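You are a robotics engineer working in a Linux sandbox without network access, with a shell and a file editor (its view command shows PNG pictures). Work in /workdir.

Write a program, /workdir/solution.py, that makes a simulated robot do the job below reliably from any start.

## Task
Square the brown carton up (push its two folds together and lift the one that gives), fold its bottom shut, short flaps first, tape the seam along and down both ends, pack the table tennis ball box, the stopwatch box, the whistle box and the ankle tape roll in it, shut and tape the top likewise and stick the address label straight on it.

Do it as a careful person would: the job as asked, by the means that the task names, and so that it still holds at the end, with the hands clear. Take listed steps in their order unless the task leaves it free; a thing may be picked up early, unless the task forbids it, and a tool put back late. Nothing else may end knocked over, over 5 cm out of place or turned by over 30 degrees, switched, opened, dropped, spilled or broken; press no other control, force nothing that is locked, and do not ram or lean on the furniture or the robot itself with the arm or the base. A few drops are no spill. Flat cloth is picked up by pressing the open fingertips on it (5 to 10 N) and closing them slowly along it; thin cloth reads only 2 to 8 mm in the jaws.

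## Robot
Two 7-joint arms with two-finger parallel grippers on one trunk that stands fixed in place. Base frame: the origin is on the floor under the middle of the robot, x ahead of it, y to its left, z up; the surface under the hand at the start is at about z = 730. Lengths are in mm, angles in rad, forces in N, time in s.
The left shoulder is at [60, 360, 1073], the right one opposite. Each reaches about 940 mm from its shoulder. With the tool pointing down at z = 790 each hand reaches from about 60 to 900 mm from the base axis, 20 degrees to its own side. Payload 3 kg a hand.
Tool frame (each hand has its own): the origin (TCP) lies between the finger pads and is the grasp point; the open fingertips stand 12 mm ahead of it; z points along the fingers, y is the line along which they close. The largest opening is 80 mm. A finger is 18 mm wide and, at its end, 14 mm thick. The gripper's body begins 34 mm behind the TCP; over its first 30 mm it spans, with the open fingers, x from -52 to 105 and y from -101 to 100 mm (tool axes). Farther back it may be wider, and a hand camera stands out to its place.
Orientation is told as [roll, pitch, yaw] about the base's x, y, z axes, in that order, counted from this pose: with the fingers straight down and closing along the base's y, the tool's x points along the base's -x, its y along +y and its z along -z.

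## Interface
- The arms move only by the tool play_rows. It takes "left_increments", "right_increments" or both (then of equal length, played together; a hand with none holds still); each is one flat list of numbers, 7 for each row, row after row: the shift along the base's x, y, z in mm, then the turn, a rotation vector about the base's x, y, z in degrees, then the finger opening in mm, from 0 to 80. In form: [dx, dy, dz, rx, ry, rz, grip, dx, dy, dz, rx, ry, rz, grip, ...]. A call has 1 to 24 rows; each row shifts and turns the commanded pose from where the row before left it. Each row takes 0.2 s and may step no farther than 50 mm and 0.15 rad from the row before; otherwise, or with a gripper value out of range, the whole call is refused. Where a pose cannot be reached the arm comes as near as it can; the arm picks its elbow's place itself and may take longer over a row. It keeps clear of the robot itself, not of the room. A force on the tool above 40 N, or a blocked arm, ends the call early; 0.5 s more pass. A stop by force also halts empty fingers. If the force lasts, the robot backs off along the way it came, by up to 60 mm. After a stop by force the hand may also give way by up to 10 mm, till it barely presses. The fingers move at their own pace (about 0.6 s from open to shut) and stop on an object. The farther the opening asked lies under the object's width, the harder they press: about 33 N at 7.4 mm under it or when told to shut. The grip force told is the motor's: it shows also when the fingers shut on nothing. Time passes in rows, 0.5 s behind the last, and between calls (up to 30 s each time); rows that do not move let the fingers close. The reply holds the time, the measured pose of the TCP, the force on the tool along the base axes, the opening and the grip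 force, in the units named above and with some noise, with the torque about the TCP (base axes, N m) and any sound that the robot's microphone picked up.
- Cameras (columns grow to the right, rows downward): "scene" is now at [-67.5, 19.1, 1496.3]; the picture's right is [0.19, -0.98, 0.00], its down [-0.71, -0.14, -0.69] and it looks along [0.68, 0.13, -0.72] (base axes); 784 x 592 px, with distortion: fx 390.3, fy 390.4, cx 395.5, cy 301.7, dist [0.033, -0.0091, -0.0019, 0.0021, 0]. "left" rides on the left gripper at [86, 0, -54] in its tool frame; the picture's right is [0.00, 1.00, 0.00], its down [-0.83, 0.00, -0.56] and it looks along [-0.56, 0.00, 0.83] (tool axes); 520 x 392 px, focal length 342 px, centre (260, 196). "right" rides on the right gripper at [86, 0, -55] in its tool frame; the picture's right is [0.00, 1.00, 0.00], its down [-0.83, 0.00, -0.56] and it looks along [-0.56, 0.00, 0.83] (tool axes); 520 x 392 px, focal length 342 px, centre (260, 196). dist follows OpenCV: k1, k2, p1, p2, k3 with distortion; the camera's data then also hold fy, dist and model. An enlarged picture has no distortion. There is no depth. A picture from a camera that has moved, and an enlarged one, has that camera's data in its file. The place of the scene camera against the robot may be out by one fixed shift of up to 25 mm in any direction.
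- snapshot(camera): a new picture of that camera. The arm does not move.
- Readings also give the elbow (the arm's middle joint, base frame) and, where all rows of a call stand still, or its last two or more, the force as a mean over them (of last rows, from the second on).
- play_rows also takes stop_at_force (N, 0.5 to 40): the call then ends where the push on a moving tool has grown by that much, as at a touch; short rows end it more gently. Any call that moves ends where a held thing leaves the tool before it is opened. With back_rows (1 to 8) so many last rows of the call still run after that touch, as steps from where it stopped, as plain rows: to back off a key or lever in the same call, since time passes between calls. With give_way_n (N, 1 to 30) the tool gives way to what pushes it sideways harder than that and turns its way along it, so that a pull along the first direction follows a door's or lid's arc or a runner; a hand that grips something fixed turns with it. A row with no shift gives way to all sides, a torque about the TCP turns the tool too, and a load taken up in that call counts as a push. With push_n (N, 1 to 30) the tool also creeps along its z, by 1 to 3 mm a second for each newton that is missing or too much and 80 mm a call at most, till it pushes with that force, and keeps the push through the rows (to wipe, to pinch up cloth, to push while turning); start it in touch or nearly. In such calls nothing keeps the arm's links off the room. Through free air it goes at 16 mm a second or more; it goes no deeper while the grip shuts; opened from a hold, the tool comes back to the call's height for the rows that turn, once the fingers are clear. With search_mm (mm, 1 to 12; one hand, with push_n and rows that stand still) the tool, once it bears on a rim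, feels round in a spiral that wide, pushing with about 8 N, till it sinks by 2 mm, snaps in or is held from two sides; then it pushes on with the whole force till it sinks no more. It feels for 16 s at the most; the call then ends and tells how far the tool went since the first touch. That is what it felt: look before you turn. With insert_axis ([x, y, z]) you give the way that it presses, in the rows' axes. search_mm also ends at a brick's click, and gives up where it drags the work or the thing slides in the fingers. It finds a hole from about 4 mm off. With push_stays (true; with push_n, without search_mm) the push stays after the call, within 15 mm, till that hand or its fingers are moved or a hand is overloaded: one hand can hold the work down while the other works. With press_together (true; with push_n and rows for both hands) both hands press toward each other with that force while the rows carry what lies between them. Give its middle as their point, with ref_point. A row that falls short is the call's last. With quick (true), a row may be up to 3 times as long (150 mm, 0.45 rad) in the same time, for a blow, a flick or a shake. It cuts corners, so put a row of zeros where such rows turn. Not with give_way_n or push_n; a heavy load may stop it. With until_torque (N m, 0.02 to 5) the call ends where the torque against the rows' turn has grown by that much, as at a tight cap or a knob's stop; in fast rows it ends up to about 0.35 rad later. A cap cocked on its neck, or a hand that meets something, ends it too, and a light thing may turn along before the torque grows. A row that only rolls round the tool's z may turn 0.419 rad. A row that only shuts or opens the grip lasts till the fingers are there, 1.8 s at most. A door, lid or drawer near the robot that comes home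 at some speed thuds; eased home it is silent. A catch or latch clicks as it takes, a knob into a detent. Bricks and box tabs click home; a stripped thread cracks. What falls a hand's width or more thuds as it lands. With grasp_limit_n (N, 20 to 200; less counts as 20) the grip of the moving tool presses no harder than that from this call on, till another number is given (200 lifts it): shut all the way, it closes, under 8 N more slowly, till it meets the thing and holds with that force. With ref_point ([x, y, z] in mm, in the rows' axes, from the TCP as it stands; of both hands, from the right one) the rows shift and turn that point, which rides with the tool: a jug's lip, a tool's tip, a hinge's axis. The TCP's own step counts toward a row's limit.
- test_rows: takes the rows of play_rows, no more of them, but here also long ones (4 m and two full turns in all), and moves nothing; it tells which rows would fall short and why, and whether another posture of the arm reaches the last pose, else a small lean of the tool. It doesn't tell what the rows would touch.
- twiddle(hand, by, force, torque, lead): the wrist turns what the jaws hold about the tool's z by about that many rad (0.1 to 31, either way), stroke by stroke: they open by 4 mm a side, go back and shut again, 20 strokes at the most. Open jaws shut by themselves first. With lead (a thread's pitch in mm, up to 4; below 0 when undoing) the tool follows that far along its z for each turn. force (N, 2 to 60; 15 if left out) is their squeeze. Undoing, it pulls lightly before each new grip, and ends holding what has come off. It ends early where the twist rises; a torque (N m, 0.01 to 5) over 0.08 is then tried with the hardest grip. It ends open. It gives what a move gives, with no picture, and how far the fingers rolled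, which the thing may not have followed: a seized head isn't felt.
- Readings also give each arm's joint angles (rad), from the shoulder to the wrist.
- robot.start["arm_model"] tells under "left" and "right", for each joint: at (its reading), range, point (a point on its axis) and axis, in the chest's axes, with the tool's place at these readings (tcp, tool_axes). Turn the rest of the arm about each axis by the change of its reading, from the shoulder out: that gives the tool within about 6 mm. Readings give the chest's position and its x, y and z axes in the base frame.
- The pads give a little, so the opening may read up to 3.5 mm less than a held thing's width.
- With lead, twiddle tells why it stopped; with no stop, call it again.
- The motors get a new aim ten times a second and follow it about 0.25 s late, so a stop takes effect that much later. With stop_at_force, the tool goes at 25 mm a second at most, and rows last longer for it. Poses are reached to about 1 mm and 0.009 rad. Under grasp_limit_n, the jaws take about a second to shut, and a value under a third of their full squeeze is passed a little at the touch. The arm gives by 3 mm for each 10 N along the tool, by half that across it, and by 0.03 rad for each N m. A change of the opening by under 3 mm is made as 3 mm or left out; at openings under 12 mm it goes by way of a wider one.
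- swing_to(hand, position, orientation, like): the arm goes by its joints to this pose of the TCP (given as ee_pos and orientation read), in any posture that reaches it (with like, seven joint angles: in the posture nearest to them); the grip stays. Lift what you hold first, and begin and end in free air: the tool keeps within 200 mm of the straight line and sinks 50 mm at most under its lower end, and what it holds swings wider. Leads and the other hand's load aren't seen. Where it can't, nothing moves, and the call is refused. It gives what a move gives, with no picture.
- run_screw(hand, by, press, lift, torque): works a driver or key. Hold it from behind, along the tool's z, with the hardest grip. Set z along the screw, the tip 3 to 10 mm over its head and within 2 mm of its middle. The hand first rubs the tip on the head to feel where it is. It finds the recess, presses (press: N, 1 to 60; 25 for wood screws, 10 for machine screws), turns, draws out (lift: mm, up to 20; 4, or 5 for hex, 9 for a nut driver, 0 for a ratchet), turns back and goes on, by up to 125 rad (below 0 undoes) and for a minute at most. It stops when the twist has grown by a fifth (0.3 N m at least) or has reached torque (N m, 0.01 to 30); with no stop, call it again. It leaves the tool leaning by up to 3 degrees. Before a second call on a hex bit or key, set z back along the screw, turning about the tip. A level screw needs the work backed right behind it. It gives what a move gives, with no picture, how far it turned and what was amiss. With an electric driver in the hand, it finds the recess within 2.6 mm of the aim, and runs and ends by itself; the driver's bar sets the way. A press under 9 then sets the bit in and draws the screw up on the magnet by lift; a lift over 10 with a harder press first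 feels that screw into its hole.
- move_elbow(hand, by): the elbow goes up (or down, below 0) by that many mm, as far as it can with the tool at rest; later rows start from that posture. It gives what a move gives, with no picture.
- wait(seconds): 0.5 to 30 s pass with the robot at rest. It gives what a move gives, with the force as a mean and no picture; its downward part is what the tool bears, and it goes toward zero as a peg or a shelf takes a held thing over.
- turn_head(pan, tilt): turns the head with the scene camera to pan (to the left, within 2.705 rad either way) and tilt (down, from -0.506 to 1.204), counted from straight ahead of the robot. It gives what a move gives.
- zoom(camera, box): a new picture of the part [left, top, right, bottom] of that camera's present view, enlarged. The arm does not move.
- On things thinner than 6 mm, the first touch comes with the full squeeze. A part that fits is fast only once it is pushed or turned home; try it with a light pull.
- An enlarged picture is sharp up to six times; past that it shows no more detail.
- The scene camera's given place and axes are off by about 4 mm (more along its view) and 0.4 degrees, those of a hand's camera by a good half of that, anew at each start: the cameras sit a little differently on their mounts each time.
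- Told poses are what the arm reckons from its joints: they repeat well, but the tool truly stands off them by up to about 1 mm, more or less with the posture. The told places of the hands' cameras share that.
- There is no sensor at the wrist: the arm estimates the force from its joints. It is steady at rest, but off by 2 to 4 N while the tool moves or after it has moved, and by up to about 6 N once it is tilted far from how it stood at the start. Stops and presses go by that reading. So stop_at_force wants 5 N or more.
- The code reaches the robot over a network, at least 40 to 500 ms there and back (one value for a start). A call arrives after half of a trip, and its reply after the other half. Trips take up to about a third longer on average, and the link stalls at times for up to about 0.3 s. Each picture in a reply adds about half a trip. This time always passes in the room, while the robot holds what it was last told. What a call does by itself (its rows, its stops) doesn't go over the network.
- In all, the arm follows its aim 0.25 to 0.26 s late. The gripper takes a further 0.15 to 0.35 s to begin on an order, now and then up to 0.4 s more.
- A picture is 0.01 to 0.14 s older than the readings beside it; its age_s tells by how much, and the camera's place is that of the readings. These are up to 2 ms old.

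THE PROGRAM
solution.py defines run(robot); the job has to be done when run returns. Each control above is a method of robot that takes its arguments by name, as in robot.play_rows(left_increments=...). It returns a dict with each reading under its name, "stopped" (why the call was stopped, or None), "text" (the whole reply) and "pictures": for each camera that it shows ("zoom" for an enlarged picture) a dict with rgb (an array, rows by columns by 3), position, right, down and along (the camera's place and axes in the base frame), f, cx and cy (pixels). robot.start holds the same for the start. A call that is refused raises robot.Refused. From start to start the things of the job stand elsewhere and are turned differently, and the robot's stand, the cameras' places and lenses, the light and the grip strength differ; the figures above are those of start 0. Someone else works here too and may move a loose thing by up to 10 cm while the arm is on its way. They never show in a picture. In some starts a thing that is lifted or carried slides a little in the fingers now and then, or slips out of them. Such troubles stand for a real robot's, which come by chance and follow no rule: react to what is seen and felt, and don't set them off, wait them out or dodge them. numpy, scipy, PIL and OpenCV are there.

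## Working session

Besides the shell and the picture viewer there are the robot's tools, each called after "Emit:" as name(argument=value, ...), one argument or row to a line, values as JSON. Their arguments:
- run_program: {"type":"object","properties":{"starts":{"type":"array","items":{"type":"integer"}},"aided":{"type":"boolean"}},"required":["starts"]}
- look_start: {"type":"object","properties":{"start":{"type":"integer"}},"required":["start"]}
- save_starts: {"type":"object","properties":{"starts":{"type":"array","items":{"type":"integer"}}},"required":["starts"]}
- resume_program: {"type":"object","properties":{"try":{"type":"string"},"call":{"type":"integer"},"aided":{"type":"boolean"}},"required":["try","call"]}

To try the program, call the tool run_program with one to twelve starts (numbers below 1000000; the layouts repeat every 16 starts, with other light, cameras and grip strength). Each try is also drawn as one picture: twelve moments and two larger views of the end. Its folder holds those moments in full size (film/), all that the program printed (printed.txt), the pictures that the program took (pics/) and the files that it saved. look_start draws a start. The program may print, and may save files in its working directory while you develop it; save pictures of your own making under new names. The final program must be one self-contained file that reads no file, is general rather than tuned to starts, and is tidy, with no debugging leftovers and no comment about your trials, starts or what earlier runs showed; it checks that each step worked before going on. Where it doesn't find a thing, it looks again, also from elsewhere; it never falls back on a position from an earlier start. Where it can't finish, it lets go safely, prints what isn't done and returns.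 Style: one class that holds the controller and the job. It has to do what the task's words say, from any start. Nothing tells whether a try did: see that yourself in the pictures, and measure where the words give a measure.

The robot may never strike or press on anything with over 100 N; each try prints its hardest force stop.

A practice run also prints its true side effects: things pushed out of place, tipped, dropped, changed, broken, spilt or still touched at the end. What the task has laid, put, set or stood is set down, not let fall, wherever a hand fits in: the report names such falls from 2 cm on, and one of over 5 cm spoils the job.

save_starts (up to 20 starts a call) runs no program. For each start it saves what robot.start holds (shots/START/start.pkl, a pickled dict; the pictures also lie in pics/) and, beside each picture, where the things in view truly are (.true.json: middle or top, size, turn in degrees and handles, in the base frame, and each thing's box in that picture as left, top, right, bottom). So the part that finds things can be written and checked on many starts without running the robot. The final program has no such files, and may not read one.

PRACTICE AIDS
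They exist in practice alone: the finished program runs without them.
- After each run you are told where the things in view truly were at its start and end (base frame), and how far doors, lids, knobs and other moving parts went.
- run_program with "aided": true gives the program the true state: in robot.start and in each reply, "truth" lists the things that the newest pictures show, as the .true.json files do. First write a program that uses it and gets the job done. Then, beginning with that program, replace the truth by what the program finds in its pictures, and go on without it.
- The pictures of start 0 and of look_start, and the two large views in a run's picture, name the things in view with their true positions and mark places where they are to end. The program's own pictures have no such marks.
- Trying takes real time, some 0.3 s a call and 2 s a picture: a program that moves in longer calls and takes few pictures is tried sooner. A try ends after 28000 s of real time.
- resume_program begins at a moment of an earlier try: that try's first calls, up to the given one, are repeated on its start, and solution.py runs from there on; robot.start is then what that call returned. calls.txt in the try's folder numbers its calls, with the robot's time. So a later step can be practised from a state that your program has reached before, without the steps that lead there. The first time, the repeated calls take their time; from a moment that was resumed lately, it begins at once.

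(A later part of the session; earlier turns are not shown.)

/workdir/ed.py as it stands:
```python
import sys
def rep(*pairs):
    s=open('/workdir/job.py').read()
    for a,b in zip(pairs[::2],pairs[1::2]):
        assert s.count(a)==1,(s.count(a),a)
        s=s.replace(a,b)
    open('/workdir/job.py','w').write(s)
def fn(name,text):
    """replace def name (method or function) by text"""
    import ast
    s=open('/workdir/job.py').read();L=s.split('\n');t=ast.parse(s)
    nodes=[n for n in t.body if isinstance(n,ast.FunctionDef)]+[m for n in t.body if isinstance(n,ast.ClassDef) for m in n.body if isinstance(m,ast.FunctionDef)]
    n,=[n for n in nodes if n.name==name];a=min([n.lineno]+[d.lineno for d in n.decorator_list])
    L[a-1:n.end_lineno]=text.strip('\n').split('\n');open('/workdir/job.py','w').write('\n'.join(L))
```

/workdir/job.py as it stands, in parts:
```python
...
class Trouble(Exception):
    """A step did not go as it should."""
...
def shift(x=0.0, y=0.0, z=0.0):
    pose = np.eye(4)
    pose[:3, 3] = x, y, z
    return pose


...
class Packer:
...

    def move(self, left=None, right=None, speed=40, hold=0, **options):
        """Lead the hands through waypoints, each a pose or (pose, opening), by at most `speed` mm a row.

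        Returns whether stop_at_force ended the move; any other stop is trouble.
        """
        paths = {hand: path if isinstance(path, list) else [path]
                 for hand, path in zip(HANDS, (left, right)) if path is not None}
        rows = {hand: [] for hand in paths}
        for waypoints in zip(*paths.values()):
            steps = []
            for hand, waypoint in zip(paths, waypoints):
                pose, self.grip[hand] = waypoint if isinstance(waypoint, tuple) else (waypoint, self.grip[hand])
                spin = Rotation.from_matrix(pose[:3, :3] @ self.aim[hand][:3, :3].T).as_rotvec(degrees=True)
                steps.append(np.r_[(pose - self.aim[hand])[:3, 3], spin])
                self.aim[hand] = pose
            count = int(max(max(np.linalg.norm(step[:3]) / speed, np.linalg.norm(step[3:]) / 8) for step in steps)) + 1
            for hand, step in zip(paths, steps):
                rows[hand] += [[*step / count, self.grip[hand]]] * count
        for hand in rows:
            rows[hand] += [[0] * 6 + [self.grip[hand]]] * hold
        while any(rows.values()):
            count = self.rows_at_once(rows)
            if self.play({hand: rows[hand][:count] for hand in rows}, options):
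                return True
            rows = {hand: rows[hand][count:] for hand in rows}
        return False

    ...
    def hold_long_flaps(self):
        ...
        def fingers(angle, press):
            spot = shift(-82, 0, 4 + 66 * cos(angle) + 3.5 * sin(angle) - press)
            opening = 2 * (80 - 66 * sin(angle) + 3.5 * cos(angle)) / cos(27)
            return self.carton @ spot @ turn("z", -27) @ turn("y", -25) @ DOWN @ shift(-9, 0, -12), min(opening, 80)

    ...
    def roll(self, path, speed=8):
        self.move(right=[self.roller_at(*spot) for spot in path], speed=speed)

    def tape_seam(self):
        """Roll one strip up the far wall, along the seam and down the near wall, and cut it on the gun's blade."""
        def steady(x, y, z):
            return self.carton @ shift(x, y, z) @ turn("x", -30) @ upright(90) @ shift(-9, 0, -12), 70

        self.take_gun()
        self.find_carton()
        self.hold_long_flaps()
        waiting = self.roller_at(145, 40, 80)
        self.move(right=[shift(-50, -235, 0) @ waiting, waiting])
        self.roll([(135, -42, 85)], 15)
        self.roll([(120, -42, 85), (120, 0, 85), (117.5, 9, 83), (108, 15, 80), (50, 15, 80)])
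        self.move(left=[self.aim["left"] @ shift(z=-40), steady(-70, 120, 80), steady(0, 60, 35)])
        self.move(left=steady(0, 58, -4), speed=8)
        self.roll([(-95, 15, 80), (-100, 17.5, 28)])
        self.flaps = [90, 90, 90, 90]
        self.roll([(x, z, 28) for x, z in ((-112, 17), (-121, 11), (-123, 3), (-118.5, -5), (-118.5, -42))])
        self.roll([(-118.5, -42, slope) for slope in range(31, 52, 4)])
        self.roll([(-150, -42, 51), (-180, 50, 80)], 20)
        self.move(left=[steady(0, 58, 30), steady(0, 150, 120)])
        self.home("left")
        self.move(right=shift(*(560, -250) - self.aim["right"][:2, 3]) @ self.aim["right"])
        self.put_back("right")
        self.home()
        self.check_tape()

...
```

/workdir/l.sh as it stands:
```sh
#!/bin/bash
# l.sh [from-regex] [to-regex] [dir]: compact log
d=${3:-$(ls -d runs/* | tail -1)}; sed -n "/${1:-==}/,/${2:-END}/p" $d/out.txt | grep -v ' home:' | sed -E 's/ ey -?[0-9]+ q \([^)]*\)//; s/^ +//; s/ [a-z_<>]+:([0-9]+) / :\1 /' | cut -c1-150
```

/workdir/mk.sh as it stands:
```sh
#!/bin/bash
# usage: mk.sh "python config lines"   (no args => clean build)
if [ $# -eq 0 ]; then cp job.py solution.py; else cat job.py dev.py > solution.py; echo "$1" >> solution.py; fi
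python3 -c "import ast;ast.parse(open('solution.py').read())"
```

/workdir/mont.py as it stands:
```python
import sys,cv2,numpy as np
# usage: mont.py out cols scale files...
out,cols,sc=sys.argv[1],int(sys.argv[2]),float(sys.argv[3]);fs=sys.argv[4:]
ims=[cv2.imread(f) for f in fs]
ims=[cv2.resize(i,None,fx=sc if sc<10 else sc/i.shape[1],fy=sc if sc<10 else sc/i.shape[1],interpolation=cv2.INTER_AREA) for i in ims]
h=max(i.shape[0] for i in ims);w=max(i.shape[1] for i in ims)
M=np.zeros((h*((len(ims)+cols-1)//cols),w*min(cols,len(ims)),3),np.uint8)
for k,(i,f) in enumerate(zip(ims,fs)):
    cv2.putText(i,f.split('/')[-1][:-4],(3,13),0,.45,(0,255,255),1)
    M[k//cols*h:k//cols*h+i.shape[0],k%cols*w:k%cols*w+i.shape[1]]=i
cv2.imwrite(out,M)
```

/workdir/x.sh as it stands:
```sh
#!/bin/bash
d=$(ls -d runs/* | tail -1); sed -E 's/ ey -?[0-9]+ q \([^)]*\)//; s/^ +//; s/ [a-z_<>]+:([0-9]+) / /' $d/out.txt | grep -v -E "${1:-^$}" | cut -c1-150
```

```bash
cd /workdir && for r in 050_start20 055_start20 055_start22 055_start28; do echo "## $r"; ./l.sh "== tape the bottom" "taped\|== turn" runs/$r | grep -v -E "^(P tape)" | head -34 | cut -c1-110; done
```

```text
## 050_start20
== tape the bottom c104 t185.1 real202
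R :876 c107 (433,-357,824) e (0.2,-0.1,-0.4) F (1,0,1) w 46.4 
R :879 c109 (433,-356,769) e (-0.0,0.6,-0.1) F (0,0,2) w 46.4 
R :880 c110 (433,-356,769) e (0.1,0.3,0.0) F (0,-1,2) w 22.0 
P carton c113 s0.48 (558,-26,28) err (0.7,-1.2,-0.1) shear 0.0/0.3 [64, 64, 40, 44] 
T (557,-26,908,28) t 90 bbf=43 fbf=42 rbf=87
L :896 c114 (489,-64,993) e (0.3,0.1,-0.9) F (-0,0,1) w 80.2 
L :897 c115 (490,-66,928) e (0.8,-1.4,7.4) F (0,2,20) w 33.4 
R :913 c116 (688,43,1131) e (-0.5,0.4,0.5) F (-2,-2,-9) w 22.0 Tq[0.63, -0.04, 0.07]
T (556,-28,908,28) t 90
G gun in hand (2,-0,1) (2,0,-1) ff 21.3
R :914 c118 (693,46,1048) e (-0.3,0.4,1.0) F (-1,-1,-5) w 22.0 Tq[0.33, -0.29, 0.18]
T (556,-28,908,28) t 90
G gun in hand (1,-0,1) (2,-0,-1) ff 20.9
! c120 heard: rip, rip
R :915 c120 (595,-5,1110) e (-0.7,1.6,4.6) F (0,0,3) w 22.0 Tq[0.66, -0.27, 0.18]
T (556,-28,908,28) t 90
G gun in hand (1,0,1) (2,0,1) ff 20.8
L :917 c122 (458,136,1020) e (-0.7,0.2,-0.5) F (-0,-0,1) w 30.8 
T (556,-27,908,28) t 90
G gun in hand (2,1,0) (2,0,-0) ff 20.7
! c124 heard: rip, rip, rip, rip
! c125 heard: rip, rip
R :918 c125 (358,-131,1055) e (0.4,1.0,-0.7) F (1,-1,-6) w 22.0 Tq[0.65, -0.2, 0.39]
T (555,-27,908,28) t 90
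G gun in hand (-2,0,-0) (-1,0,-1) ff 21.3
L :921 c127 (592,40,962) e (0.1,0.9,-0.9) F (-2,1,1) w 39.9 
T (556,-27,908,28) t 90
G gun in hand (-2,-0,-0) (-1,-0,-1) ff 21.0
L :922 c129 (592,39,928) e (0.5,-0.1,8.2) F (-2,2,18) w 40.3 
T (556,-28,908,28) t 90
G gun in hand (-2,-0,0) (-1,-0,-1) ff 21.4
R :923 c131 (338,-141,996) e (-1.1,0.7,-0.4) F (-2,-3,-5) w 22.4 Tq[0.09, 0.19, 0.34]
T (556,-28,908,28) t 90
## 055_start20
== tape the bottom c104 t184.2 real216
R :899 c107 (433,-356,824) e (-0.1,0.8,-0.5) F (2,0,0) w 46.4 
R :902 c109 (433,-356,769) e (0.5,0.9,-0.1) F (0,-1,1) w 46.4 
R :903 c110 (433,-356,769) e (0.5,0.7,0.0) F (1,-2,0) w 22.0 
P carton c113 s0.47 (555,-25,28) err (0.2,-1.0,-0.5) shear 0.0/0.6 [62, 64, 38, 44] 
T (554,-24,908,29) t 90 bbf=43 fbf=42 rbf=87
L :919 c114 (486,-64,993) e (0.1,-0.6,-0.8) F (-0,1,1) w 80.2 
L :920 c115 (486,-65,928) e (0.5,-1.4,7.4) F (-2,0,19) w 31.9 
R :939 c116 (685,46,1130) e (0.7,0.2,-0.1) F (0,-2,-6) w 22.0 Tq[0.57, -0.16, 0.13]
R :940 c117 (690,49,1048) e (1.1,0.5,0.6) F (1,-1,-6) w 22.0 Tq[0.45, -0.18, 0.33]
! c118 heard: rip, rip
R :941 c118 (601,0,1110) e (0.3,0.1,4.6) F (1,-1,5) w 23.9 Tq[0.53, -0.64, 0.23]
! c121 heard: rip
L :942 c121 (527,26,957) e (0.5,-0.5,-0.9) F (-1,0,-0) w 69.9 
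L :943 c122 (528,23,928) e (0.6,-1.3,9.2) F (-4,0,22) w 69.9 
! c123 heard: rip, rip, rip
! c124 heard: rip, rip
R :944 c124 (342,-139,1040) e (-0.1,0.7,0.2) F (-1,-1,-5) w 22.0 Tq[0.21, -0.21, 0.26]
! c125 heard: rip
R :946 c125 (324,-148,980) e (-1.2,0.6,0.3) F (-3,-4,-7) w 22.4 Tq[0.25, 0.17, 0.29]
! c126 heard: rip, snap
R :947 c126 (373,-122,1028) e (-1.3,-0.2,1.2) F (-5,-5,-6) w 22.8 Tq[0.21, 0.25, 0.17]
R :948 c127 (398,-109,1141) e (-0.3,0.6,0.6) F (-0,-3,-8) w 22.0 Tq[0.71, -0.1, 0.04]
L :949 c128 (483,105,1042) e (-0.6,-0.9,-1.2) F (0,0,-2) w 69.9 
R :951 c131 (559,-248,1140) e (-0.6,1.7,0.3) F (-1,-3,-6) w 22.0 Tq[0.52, -0.18, -0.02]
R :532 c132 (432,-355,990) e (-1.1,1.8,0.7) F (2,-0,-4) w 22.0 
R :534 c133 (433,-357,794) e (0.5,-0.2,0.1) F (-0,-1,-3) w 22.0 
~ c134 red tape gun moved (-5,0,1) t 0
R :535 c134 (433,-357,770) e (-0.1,0.2,1.2) F (-1,-2,-1) w 22.0 
R :536 c135 (433,-358,769) e (0.2,-1.1,0.1) F (-1,-2,-0) w 46.0 
R :537 c136 (433,-358,889) e (0.1,-1.0,0.4) F (-0,-0,1) w 46.0 
P carton c139 s0.49 (553,-25,29) err (0.4,-0.8,-0.2) shear 0.0/0.1 [90, 90, 90, 90] 
T (552,-24,908,29) t 90
L :959 c143 (632,18,954) e (0.1,-0.2,0.7) F (-2,-1,1) w 69.9 
## 055_start22
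== tape the bottom c107 t187.3 real215
R :899 c110 (577,-348,824) e (0.5,0.2,0.5) F (0,2,2) w 45.8 
R :902 c112 (576,-348,769) e (-0.0,0.2,-0.1) F (-2,4,1) w 45.8 
R :903 c113 (576,-349,769) e (-0.0,-0.2,0.0) F (-2,2,0) w 22.0 
P carton c116 s0.49 (582,-24,22) err (-0.3,-0.3,0.0) shear 0.0/0.1 [64, 64, 40, 42] 
T (582,-24,908,22) t 90 bbf=43 fbf=41 rbf=87
L :919 c117 (509,-56,993) e (-0.6,-0.4,-0.5) F (-1,-1,-0) w 79.9 
L :920 c118 (510,-56,928) e (0.3,-1.1,7.7) F (0,-1,19) w 32.2 
R :939 c119 (718,30,1130) e (-0.6,-0.5,0.3) F (-2,0,-4) w 22.0 Tq[-0.03, 0.58, 0.1]
R :940 c120 (723,34,1048) e (-1.1,0.8,0.2) F (-4,0,-5) w 22.0 Tq[0.08, 0.42, -0.03]
! c121 heard: rip, rip, rip, rip
R :941 c121 (630,-4,1110) e (-1.0,0.5,4.6) F (-2,3,5) w 22.0 Tq[-0.06, 0.4, 0.08]
L :942 c124 (560,29,957) e (-0.7,-0.4,-0.9) F (-2,-1,1) w 69.9 
L :943 c125 (562,26,928) e (0.3,-1.4,9.5) F (-3,-1,22) w 69.9 
! c126 heard: rip, rip, rip
! c127 heard: rip, rip
R :944 c127 (356,-116,1041) e (-2.0,-1.3,1.0) F (-6,2,-3) w 21.8 Tq[0.01, 0.5, -0.13]
! c128 heard: rip, rip
R :946 c128 (337,-124,980) e (-3.5,-1.7,0.2) F (-10,-1,-4) w 22.3 Tq[-0.46, 1.14, -0.14]
! c129 heard: snap
R :947 c129 (390,-103,1027) e (-3.0,-1.5,0.3) F (-8,-1,-6) w 22.3 Tq[-0.28, 1.18, -0.01]
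R :948 c130 (416,-92,1141) e (-1.6,-1.1,1.0) F (-4,1,-5) w 22.1 Tq[-0.07, 0.48, -0.04]
L :949 c131 (527,112,1042) e (-0.2,-0.8,-0.9) F (-0,-1,0) w 69.9 
R :951 c134 (559,-251,1141) e (-0.7,-1.1,0.9) F (-3,2,-5) w 22.1 Tq[0.07, 0.56, 0.08]
R :532 c135 (575,-349,990) e (-1.3,-0.4,0.7) F (-2,1,-3) w 22.0 
R :534 c136 (577,-349,794) e (0.2,-0.1,-0.3) F (-3,2,-4) w 22.0 
R :535 c137 (577,-349,770) e (0.8,-0.1,0.8) F (-3,1,-1) w 22.0 
R :536 c138 (578,-349,769) e (1.1,0.1,-0.1) F (-3,2,1) w 46.1 
R :537 c139 (577,-348,888) e (0.1,0.2,-0.6) F (-0,1,0) w 46.1 
P carton c142 s0.49 (582,-23,22) err (0.1,-0.0,0.2) shear 0.0/-0.3 [90, 90, 90, 90] 
T (582,-24,908,22) t 90
L :959 c146 (666,11,953) e (0.8,0.5,0.1) F (1,1,0) w 69.9 
taped 1.0
## 055_start28
== tape the bottom c103 t221.2 real244
R :899 c106 (678,-384,824) e (0.1,-0.3,0.2) F (-1,-2,1) w 45.6 
R :902 c108 (678,-383,769) e (-0.2,0.8,0.0) F (-0,2,-1) w 45.6 
R :903 c109 (678,-384,769) e (-0.1,-0.2,0.3) F (-1,2,-1) w 22.0 
P carton c112 s0.50 (610,-51,15) err (1.2,-0.5,-0.3) shear 0.0/0.5 [64, 64, 42, 44] 
T (608,-51,908,15) t 90 bbf=45 fbf=42 rbf=87
L :919 c113 (534,-73,993) e (0.0,-0.2,-0.2) F (-1,-1,-0) w 79.8 
L :920 c114 (534,-74,929) e (0.4,-1.4,8.4) F (-1,-0,16) w 32.2 
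R :939 c115 (752,-15,1131) e (-0.5,-1.1,0.9) F (-1,0,-5) w 22.0 Tq[-0.07, 0.45, -0.2]
R :940 c116 (757,-13,1048) e (-1.1,-0.7,0.7) F (-2,-0,-5) w 22.0 Tq[0.09, 0.28, 0.0]
! c117 heard: rip, rip, rip
R :941 c117 (659,-39,1109) e (-1.1,-0.9,3.6) F (-3,3,3) w 22.0 Tq[0.13, 0.3, -0.37]
L :942 c121 (595,4,958) e (-0.4,-0.8,-0.4) F (1,-0,-1) w 69.8 
L :943 c123 (596,3,929) e (-0.0,-0.3,9.8) F (-5,1,21) w 69.8 
! c124 heard: rip, rip, rip
! c125 heard: rip, rip, rip
R :944 c125 (373,-112,1041) e (-2.4,0.4,1.0) F (-2,2,-2) w 21.8 Tq[0.05, 0.36, -0.19]
! c126 heard: rip, rip
R :946 c126 (354,-117,980) e (-4.2,0.4,0.0) F (-6,1,-4) w 22.1 Tq[-0.21, 1.1, -0.09]
! c127 heard: snap
R :947 c127 (408,-103,1027) e (-3.7,0.1,0.4) F (-9,-1,-4) w 22.1 Tq[-0.15, 1.24, -0.23]
R :948 c128 (436,-96,1141) e (-1.9,0.0,0.7) F (-3,1,-6) w 22.1 Tq[-0.13, 0.35, -0.41]
L :949 c129 (573,93,1042) e (0.5,0.8,-0.9) F (1,-1,0) w 69.8 
R :951 c132 (559,-249,1142) e (-1.0,0.7,1.7) F (-2,1,-5) w 22.1 Tq[0.05, 0.24, -0.39]
R :532 c133 (677,-383,990) e (-1.4,0.5,1.4) F (-1,1,-4) w 22.0 
R :534 c134 (679,-384,794) e (0.7,-0.6,-0.3) F (1,2,-3) w 22.0 
R :535 c135 (679,-384,769) e (0.6,-0.8,0.0) F (-1,1,-4) w 22.0 
R :536 c136 (679,-384,769) e (0.5,-0.9,0.0) F (-1,1,-1) w 46.0 
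R :537 c137 (679,-384,888) e (0.9,-0.7,-1.1) F (-1,-1,-0) w 46.0 
P carton c140 s0.48 (610,-51,15) err (1.9,-1.0,0.1) shear 0.0/-0.6 [90, 90, 90, 90] 
T (608,-51,908,15) t 90
L :959 c144 (697,-28,953) e (0.4,0.2,0.4) F (0,-0,0) w 69.8 
taped 1.0
```

```bash
cd /workdir && ./mk.sh "AT=('055_start20',117)
def main(d):
    for x in (125,120,116,112,108): d.roll([(x,-42,85)],4)
    for z in (-32,-20,-8): d.roll([(108,z,85)],5)
    d.peek()
    d.roll([(140,-8,85),(140,50,85)],20)
    d.roll([(100,120,85)],30);d.move(right=shift(-20,-150,0)@d.aim['right'])
    d.move(left=shift(z=120)@d.aim['left']);d.home('left')
    d.move(left=[d.carton @ shift(60, 60, 130) @ upright(80), d.carton @ shift(100, 30, 85) @ upright(0)]);d.wrist_view('left')
"
```

```text
(no output)
```

Emit:
resume_program(
  try="055_start20",
  call=117,
  aided=true,
)

```text
start 20: the program ran to its end; ended at 233 s after 20 calls; force stops 0; side effects: parcel gun is still touched; picture: runs/057_start20/film.png
truly, at the start (base frame, mm): table tennis ball box middle [324.0, 408.0, 761.0], turned 85.0 degrees; brown carton inside top [365.0, 136.0, 813.0], turned -94.0 degrees; stopwatch box middle [408.0, 445.0, 755.0], turned 85.0 degrees; whistle box middle [393.0, 336.0, 754.0], turned 85.0 degrees; ankle tape roll middle [469.0, 359.0, 759.0], turned 85.0 degrees; address label middle [589.0, 260.0, 805.0], turned -70.0 degrees; gear board middle [399.0, 401.0, 735.0], turned 85.0 degrees; yellow plug middle [563.0, 514.0, 737.0], turned 90.0 degrees; blue plug middle [563.0, 486.0, 737.0], turned 90.0 degrees; yellow plug middle [563.0, 546.0, 737.0], turned 90.0 degrees; red plug middle [563.0, 574.0, 737.0], turned 90.0 degrees; blue plug middle [563.0, 454.0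, 737.0], turned 90.0 degrees; red plug middle [563.0, 606.0, 737.0], turned 90.0 degrees; brown carton left top flap middle [499.0, 158.0, 738.0], turned to 0.0 degrees (shut 90.0, open 0.0); brown carton front top flap middle [501.0, 127.0, 732.0], turned to 0.0 degrees (shut 90.0, open 0.0); brown carton back top flap middle [491.0, -32.0, 741.0], turned to 0.0 degrees (shut 90.0, open 0.0)
truly, at the end (base frame, mm): brown carton middle [512.0, 45.0, 861.0], turned -150.0 degrees; table tennis ball box middle [324.0, 408.0, 761.0], turned 85.0 degrees; brown carton inside top [553.0, -26.0, 906.0], turned -150.0 degrees; stopwatch box middle [408.0, 445.0, 755.0], turned 85.0 degrees; whistle box middle [393.0, 336.0, 754.0], turned 85.0 degrees; ankle tape roll middle [469.0, 359.0, 759.0], turned 85.0 degrees; address label middle [589.0, 260.0, 805.0], turned -70.0 degrees; red tape gun middle [658.0, -109.0, 1170.0], turned 32.0 degrees; brown carton left bottom flap middle [615.0, 10.0, 910.0], turned to 87.4 degrees (shut 90.0, open 0.0); brown carton front bottom flap middle [528.0, 17.0, 937.0], turned to 52.5 degrees (shut 90.0, open 0.0); brown carton left wall middle [650.0, 31.0, 861.0], turned to 90.0 degrees (shut 90.0, open 0.0); brown carton back bottom flap middle [578.0, -68.0, 937.0], turned to 52.6 degrees (shut 90.0, open 0.0); brown carton right bottom flap middle [492.0, -62.0, 910.0], turned to 87.4 degrees (shut 90.0, open 0.0); brown carton back wall middle [595.0, -96.0, 861.0], turned to 90.0 degrees (shut 90.0, open 0.0); brown carton left top flap middle [650.0, 31.0, 774.0], turned to -0.0 degrees (shut 90.0, open 0.0); brown carton front top flap middle [512.0, 44.0, 770.0], turned to 1.2 degrees (shut 90.0, open 0.0)
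truly, parts that move: brown carton left top flap turns from 90 (shut) to 0 (open) degrees: 0 at the start, 0 to 0 on the way, -0 at the end; brown carton front top flap turns from 90 (shut) to 0 (open) degrees: 0 at the start, 0 to 1.2 on the way, 1.2 at the end; brown carton back top flap turns from 90 (shut) to 0 (open) degrees: 0 at the start, 0 to 0 on the way, 0 at the end; brown carton right bottom flap turns from 90 (shut) to 0 (open) degrees: 90 at the start, 87.4 to 90 on the way, 87.4 at the end; brown carton right wall turns from 90 (shut) to 0 (open) degrees: 90.2 at the start, 90 to 90.2 on the way, 90 at the end; brown carton front bottom flap turns from 90 (shut) to 0 (open) degrees: 90.3 at the start, 52.5 to 90.3 on the way, 52.5 at the end; brown carton back bottom flap turns from 90 (shut) to 0 (open) degrees: 90.3 at the start, 52.6 to 90.3 on the way, 52.6 at the end; brown carton back wall turns from 90 (shut) to 0 (open) degrees: 89.8 at the start, 89.8 to 90 on the way, 90 at the end
```

```bash
cd /workdir && ./x.sh; ls runs/057*/pics
```

```text
R c118 (681,44,1048) e (0.5,0.4,0.9) F (1,-2,-6) w 22.0 Tq[0.45, -0.1, 0.32]
R c119 (677,42,1048) e (1.0,0.4,0.5) F (2,-0,-6) w 22.0 Tq[0.77, -0.55, 0.29]
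R c120 (674,40,1048) e (1.3,1.1,0.9) F (5,0,-7) w 22.0 Tq[0.95, -0.72, 0.46]
! c121 heard: rip
R c121 (670,38,1048) e (1.3,0.4,0.7) F (4,0,-8) w 22.4 Tq[1.1, -0.71, 0.33]
R c122 (667,36,1048) e (1.3,0.5,0.9) F (4,1,-7) w 22.8 Tq[0.99, -0.66, 0.43]
R c123 (667,36,1058) e (1.2,0.4,0.6) F (2,0,-7) w 22.8 Tq[0.87, -0.74, 0.28]
! c124 heard: rip
R c124 (666,36,1069) e (0.9,0.3,-0.1) F (2,1,-6) w 22.8 Tq[0.87, -0.79, 0.18]
R c125 (667,36,1082) e (1.4,0.9,0.2) F (1,-0,-6) w 22.8 Tq[0.77, -0.81, 0.09]
T (554,-28,909,31) t 90
G gun in hand (2,-3,1) (2,2,1) ff 21.4
R c127 (694,51,1139) e (0.2,0.6,-0.3) F (-0,-2,-6) w 22.0 Tq[0.48, -0.2, 0.14]
! c128 heard: snap
R c128 (659,31,1209) e (0.6,-0.5,0.0) F (-1,-2,-7) w 22.0 Tq[0.55, -0.16, 0.05]
R c129 (638,-118,1210) e (-0.3,0.3,0.4) F (0,-1,-7) w 22.0 Tq[0.5, -0.09, 0.39]
L c130 (486,-64,1039) e (0.4,-0.1,-0.8) F (-0,0,-2) w 33.1 
L c131 (486,-64,1050) e (0.5,-0.5,-0.2) F (-0,-1,-1) w 33.1 
L c136 (628,49,993) e (-0.5,0.0,-0.2) F (-3,1,0) w 33.1 
END t233.3 real40
155_zoom.json
155_zoom.png
168_left.json
168_left.png
```

```bash
cd /workdir && python3 mont.py v/m.png 2 600 runs/057_start20/pics/155_zoom.png runs/057_start20/pics/168_left.png
```

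```text
(no output)
```

View /workdir/v/m.png

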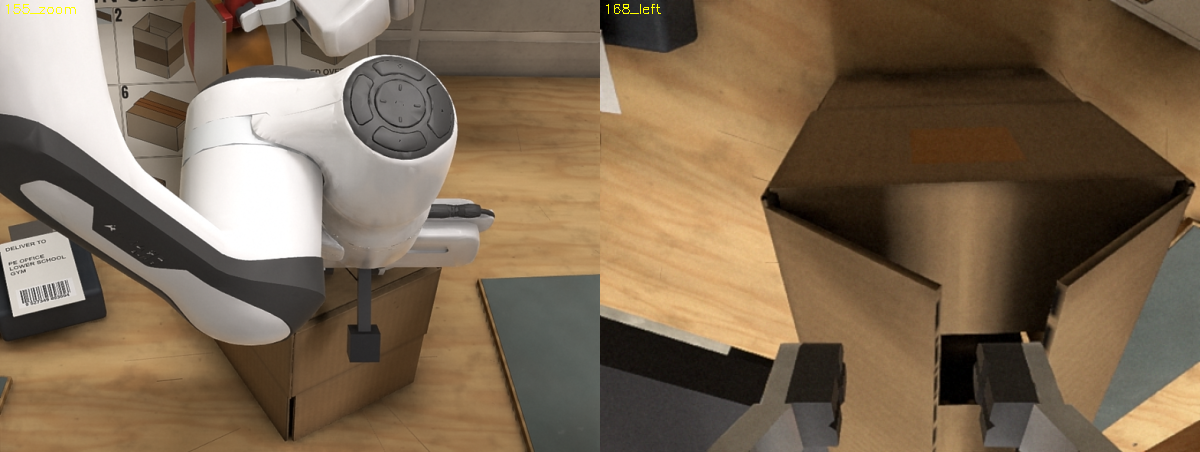

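```bash
cd /workdir
python3 - <<'E'
from ed import *
rep('''    def move(self, left=None''','''    def heard(self, sound):
        return any(line.startswith("heard") and sound in line for line in self.state["text"].splitlines())

    def move(self, left=None''',
'''    def tape_seam(self):''','''    def start_tape(self):
        """Dab the roller on the far wall, harder each time, till the tape is heard to take hold; returns its x."""
        for x in (120, 118, 116, 113, 110, 106, 102):
            self.roll([(128, -42, 85), (x, -42, 85)], 30)
            if self.heard("rip"):
                return max(x, 114)
        raise Trouble("the tape does not take hold")

    def tape_seam(self):''',
'''        self.roll([(135, -42, 85)], 15)
        self.roll([(120, -42, 85), (120, 0, 85), (117.5, 9, 83), (108, 15, 80), (50, 15, 80)])
''','''        self.roll([(135, -42, 85), (128, -42, 85)], 15)
        x = self.start_tape()
        self.roll([(x, 0, 85), (x - 2.5, 9, 83), (108, 15, 80), (50, 15, 80)])
''',
'shift(-82, 0, 4 + 66','shift(-62, 0, 4 + 66')
E
./mk.sh "UNTIL='set the carton straight for its top';FAILS=1;WATCH=('pack',)"
```

```text
(no output)
```

Emit:
run_program(
  starts=[20,28,25],
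  aided=true,
)

```text
start 20: the program ran to its end; ended at 374 s after 199 calls; force stops 0; side effects: none; picture: runs/058_start20/film.png
truly, at the start (base frame, mm): table tennis ball box middle [324.0, 408.0, 761.0], turned 85.0 degrees; brown carton inside top [365.0, 136.0, 813.0], turned -94.0 degrees; stopwatch box middle [408.0, 445.0, 755.0], turned 85.0 degrees; whistle box middle [393.0, 336.0, 754.0], turned 85.0 degrees; ankle tape roll middle [469.0, 359.0, 759.0], turned 85.0 degrees; address label middle [589.0, 260.0, 805.0], turned -70.0 degrees; gear board middle [399.0, 401.0, 735.0], turned 85.0 degrees; yellow plug middle [563.0, 514.0, 737.0], turned 90.0 degrees; blue plug middle [563.0, 486.0, 737.0], turned 90.0 degrees; yellow plug middle [563.0, 546.0, 737.0], turned 90.0 degrees; red plug middle [563.0, 574.0, 737.0], turned 90.0 degrees; blue plug middle [563.0, 454.0, 737.0], turned 90.0 degrees; red plug middle [563.0, 606.0, 737.0], turned 90.0 degrees; brown carton left top flap middle [499.0, 158.0, 738.0], turned to 0.0 degrees (shut 90.0, open 0.0); brown carton front top flap middle [501.0, 127.0, 732.0], turned to 0.0 degrees (shut 90.0, open 0.0); brown carton back top flap middle [491.0, -32.0, 741.0], turned to 0.0 degrees (shut 90.0, open 0.0)
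truly, at the end (base frame, mm): brown carton middle [513.0, 43.0, 861.0], turned -151.0 degrees; table tennis ball box middle [324.0, 408.0, 761.0], turned 85.0 degrees; brown carton inside top [553.0, -29.0, 906.0], turned -151.0 degrees; stopwatch box middle [408.0, 445.0, 755.0], turned 85.0 degrees; whistle box middle [393.0, 336.0, 754.0], turned 85.0 degrees; ankle tape roll middle [469.0, 359.0, 759.0], turned 85.0 degrees; address label middle [589.0, 260.0, 805.0], turned -70.0 degrees; red tape gun middle [464.0, -337.0, 769.0], turned 5.0 degrees; brown carton right bottom flap middle [491.0, -63.0, 908.0], turned to 90.0 degrees (shut 90.0, open 0.0); brown carton right wall middle [456.0, -83.0, 861.0], turned to 90.1 degrees (shut 90.0, open 0.0); brown carton back bottom flap middle [574.0, -65.0, 912.0], turned to 90.3 degrees (shut 90.0, open 0.0); tape gun board middle [478.0, -341.0, 735.0], turned -86.0 degrees; brown carton back wall middle [593.0, -100.0, 861.0], turned to 89.9 degrees (shut 90.0, open 0.0); gear board middle [399.0, 401.0, 735.0], turned 85.0 degrees; label feeder middle [613.0, 269.0, 767.0], turned -70.0 degrees; brown carton front bottom flap middle [533.0, 7.0, 912.0], turned to 90.3 degrees (shut 90.0, open 0.0)
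truly, parts that move: brown carton left top flap turns from 90 (shut) to 0 (open) degrees: 0 at the start, 0 to 0 on the way, -0 at the end; brown carton front top flap turns from 90 (shut) to 0 (open) degrees: 0 at the start, -0.1 to 1.5 on the way, 0.3 at the end; brown carton back top flap turns from 90 (shut) to 0 (open) degrees: 0 at the start, -0.1 to 3.8 on the way, 1.6 at the end; brown carton left wall turns from 90 (shut) to 0 (open) degrees: 2 at the start, 2 to 135 on the way, 90.1 at the end; brown carton back wall turns from 90 (shut) to 0 (open) degrees: 178 at the start, 45 to 178 on the way, 89.9 at the end; brown carton left bottom flap turns from 90 (shut) to 0 (open) degrees: 0 at the start, 0 to 123.3 on the way, 90 at the end; brown carton front bottom flap turns from 90 (shut) to 0 (open) degrees: 0 at the start, -1.6 to 90.3 on the way, 90.3 at the end; brown carton back bottom flap turns from 90 (shut) to 0 (open) degrees: 0 at the start, -4.9 to 90.3 on the way, 90.3 at the end

start 28: the program ran to its end; ended at 612 s after 321 calls; force stops 0; side effects: none; picture: runs/058_start28/film.png
truly, at the start (base frame, mm): brown carton middle [673.0, 5.0, 732.0], turned -99.0 degrees; table tennis ball box middle [733.0, 260.0, 761.0], turned -90.0 degrees; brown carton inside top [629.0, 12.0, 813.0], turned -99.0 degrees; stopwatch box middle [653.0, 215.0, 755.0], turned -90.0 degrees; whistle box middle [658.0, 325.0, 754.0], turned -90.0 degrees; ankle tape roll middle [584.0, 295.0, 759.0], turned -90.0 degrees; address label middle [842.0, 264.0, 805.0], turned -96.0 degrees; brown carton back bottom flap middle [559.0, -139.0, 741.0], turned to 0.0 degrees (shut 90.0, open 0.0); brown carton right bottom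 flap middle [558.0, -169.0, 735.0], turned to -0.0 degrees (shut 90.0, open 0.0); brown carton back wall middle [649.0, -153.0, 741.0], turned to 178.0 degrees (shut 90.0, open 0.0); brown carton back top flap middle [740.0, -166.0, 741.0], turned to 0.0 degrees (shut 90.0, open 0.0); brown carton front bottom flap middle [583.0, 19.0, 732.0], turned to 0.0 degrees (shut 90.0, open 0.0); brown carton left bottom flap middle [591.0, 48.0, 738.0], turned to 0.0 degrees (shut 90.0, open 0.0); brown carton left wall middle [678.0, 35.0, 738.0], turned to 2.0 degrees (shut 90.0, open 0.0); red tape gun middle [717.0, -372.0, 769.0], turned -9.0 degrees; brown carton front top flap middle [763.0, -8.0, 732.0], turned to 0.0 degrees (shut 90.0, open 0.0)
truly, at the end (base frame, mm): brown carton middle [610.0, 16.0, 782.0], turned 7.0 degrees; table tennis ball box middle [533.0, -80.0, 758.0], turned -80.0 degrees; stopwatch box middle [702.0, -64.0, 752.0], turned -82.0 degrees; whistle box middle [622.0, -90.0, 748.0], turned -83.0 degrees; ankle tape roll middle [623.0, -72.0, 781.0], turned -65.0 degrees; address label middle [842.0, 264.0, 805.0], turned -96.0 degrees; brown carton back top flap middle [628.0, -148.0, 874.0], turned to -1.5 degrees (shut 90.0, open 0.0); brown carton left top flap middle [507.0, -79.0, 870.0], turned to -1.4 degrees (shut 90.0, open 0.0); brown carton back wall middle [628.0, -147.0, 782.0], turned to 89.8 degrees (shut 90.0, open 0.0); brown carton left wall middle [508.0, -79.0, 782.0], turned to 90.2 degrees (shut 90.0, open 0.0); brown carton front top flap middle [610.0, 17.0, 874.0], turned to -1.4 degrees (shut 90.0, open 0.0); gear board middle [658.0, 260.0, 735.0], turned -90.0 degrees; red tape gun middle [717.0, -373.0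, 769.0], turned -8.0 degrees; brown carton left bottom flap middle [548.0, -74.0, 735.0], turned to 89.7 degrees (shut 90.0, open 0.0); tape gun board middle [723.0, -379.0, 735.0], turned -99.0 degrees; brown carton right top flap middle [730.0, -52.0, 870.0], turned to -0.1 degrees (shut 90.0, open 0.0)
truly, parts that move: brown carton back bottom flap turns from 90 (shut) to 0 (open) degrees: 0 at the start, -4.6 to 90.3 on the way, 90 at the end; brown carton right bottom flap turns from 90 (shut) to 0 (open) degrees: -0 at the start, -0 to 123 on the way, 89.7 at the end; brown carton back wall turns from 90 (shut) to 0 (open) degrees: 178 at the start, 45 to 178 on the way, 89.8 at the end; brown carton back top flap turns from 90 (shut) to 0 (open) degrees: 0 at the start, -9.4 to 3.7 on the way, -1.5 at the end; brown carton front bottom flap turns from 90 (shut) to 0 (open) degrees: 0 at the start, -0.7 to 90.3 on the way, 90 at the end; brown carton left bottom flap turns from 90 (shut) to 0 (open) degrees: 0 at the start, 0 to 124 on the way, 89.7 at the end; brown carton left wall turns from 90 (shut) to 0 (open) degrees: 2 at the start, 2 to 135 on the way, 90.2 at the end; brown carton front top flap turns from 90 (shut) to 0 (open) degrees: 0 at the start, -2.8 to 1.8 on the way, -1.4 at the end

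start 25: the program ran to its end; ended at 699 s after 355 calls; force stops 1, the hardest at 41 N; side effects: none; picture: runs/058_start25/film.png
truly, at the start (base frame, mm): brown carton middle [555.0, -15.0, 732.0], turned -71.0 degrees; table tennis ball box middle [618.0, 254.0, 761.0], turned -91.0 degrees; brown carton inside top [513.0, -30.0, 813.0], turned -71.0 degrees; stopwatch box middle [537.0, 211.0, 755.0], turned -91.0 degrees; whistle box middle [544.0, 321.0, 754.0], turned -91.0 degrees; ankle tape roll middle [469.0, 292.0, 759.0], turned -91.0 degrees; address label middle [716.0, 197.0, 805.0], turned -89.0 degrees; brown carton back wall middle [608.0, -166.0, 741.0], turned to 178.0 degrees (shut 90.0, open 0.0); brown carton back bottom flap middle [522.0, -196.0, 741.0], turned to 0.0 degrees (shut 90.0, open 0.0); gear board middle [543.0, 256.0, 735.0], turned -91.0 degrees; brown carton left wall middle [545.0, 14.0, 738.0], turned to 2.0 degrees (shut 90.0, open 0.0); brown carton back top flap middle [694.0, -135.0, 741.0], turned to 0.0 degrees (shut 90.0, open 0.0); brown carton front bottom flap middle [469.0, -45.0, 732.0], turned to 0.0 degrees (shut 90.0, open 0.0); brown carton left bottom flap middle [463.0, -15.0, 738.0], turned to 0.0 degrees (shut 90.0, open 0.0); brown carton front top flap middle [641.0, 16.0, 732.0], turned to 0.0 degrees (shut 90.0, open 0.0); brown carton left top flap middle [628.0, 43.0, 738.0], turned to 0.0 degrees (shut 90.0, open 0.0)
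truly, at the end (base frame, mm): brown carton middle [580.0, 24.0, 782.0], turned 19.0 degrees; table tennis ball box middle [524.0, -88.0, 758.0], turned -71.0 degrees; stopwatch box middle [687.0, -37.0, 752.0], turned -69.0 degrees; whistle box middle [614.0, -77.0, 748.0], turned -69.0 degrees; ankle tape roll middle [611.0, -63.0, 781.0], turned -52.0 degrees; address label middle [716.0, 197.0, 805.0], turned -89.0 degrees; brown carton left top flap middle [500.0, -91.0, 870.0], turned to -1.4 degrees (shut 90.0, open 0.0); brown carton back top flap middle [633.0, -132.0, 874.0], turned to -1.5 degrees (shut 90.0, open 0.0); gear board middle [543.0, 256.0, 735.0], turned -91.0 degrees; red tape gun middle [619.0, -405.0, 769.0], turned -4.0 degrees; brown carton left wall middle [501.0, -91.0, 782.0], turned to 90.4 degrees (shut 90.0, open 0.0); brown carton front top flap middle [579.0, 25.0, 874.0], turned to -1.4 degrees (shut 90.0, open 0.0); tape gun board middle [628.0, -411.0, 735.0], turned -94.0 degrees; brown carton back wall middle [633.0, -131.0, 782.0], turned to 89.6 degrees (shut 90.0, open 0.0); brown carton left bottom flap middle [539.0, -77.0, 735.0], turned to 89.8 degrees (shut 90.0, open 0.0); blue plug middle [713.0, 404.0, 737.0], turned 90.0 degrees
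truly, parts that move: brown carton back wall turns from 90 (shut) to 0 (open) degrees: 178 at the start, 45 to 178 on the way, 89.6 at the end; brown carton back bottom flap turns from 90 (shut) to 0 (open) degrees: 0 at the start, -4.3 to 90.3 on the way, 90 at the end; brown carton left wall turns from 90 (shut) to 0 (open) degrees: 2 at the start, 2 to 135 on the way, 90.4 at the end; brown carton back top flap turns from 90 (shut) to 0 (open) degrees: 0 at the start, -9.6 to 3.4 on the way, -1.5 at the end; brown carton front bottom flap turns from 90 (shut) to 0 (open) degrees: 0 at the start, -1.2 to 90.3 on the way, 90 at the end; brown carton left bottom flap turns from 90 (shut) to 0 (open) degrees: 0 at the start, 0 to 121.6 on the way, 89.8 at the end; brown carton front top flap turns from 90 (shut) to 0 (open) degrees: 0 at the start, -2.8 to 1.8 on the way, -1.4 at the end; brown carton left top flap turns from 90 (shut) to 0 (open) degrees: 0 at the start, -1.5 to 0 on the way, -1.4 at the end
```

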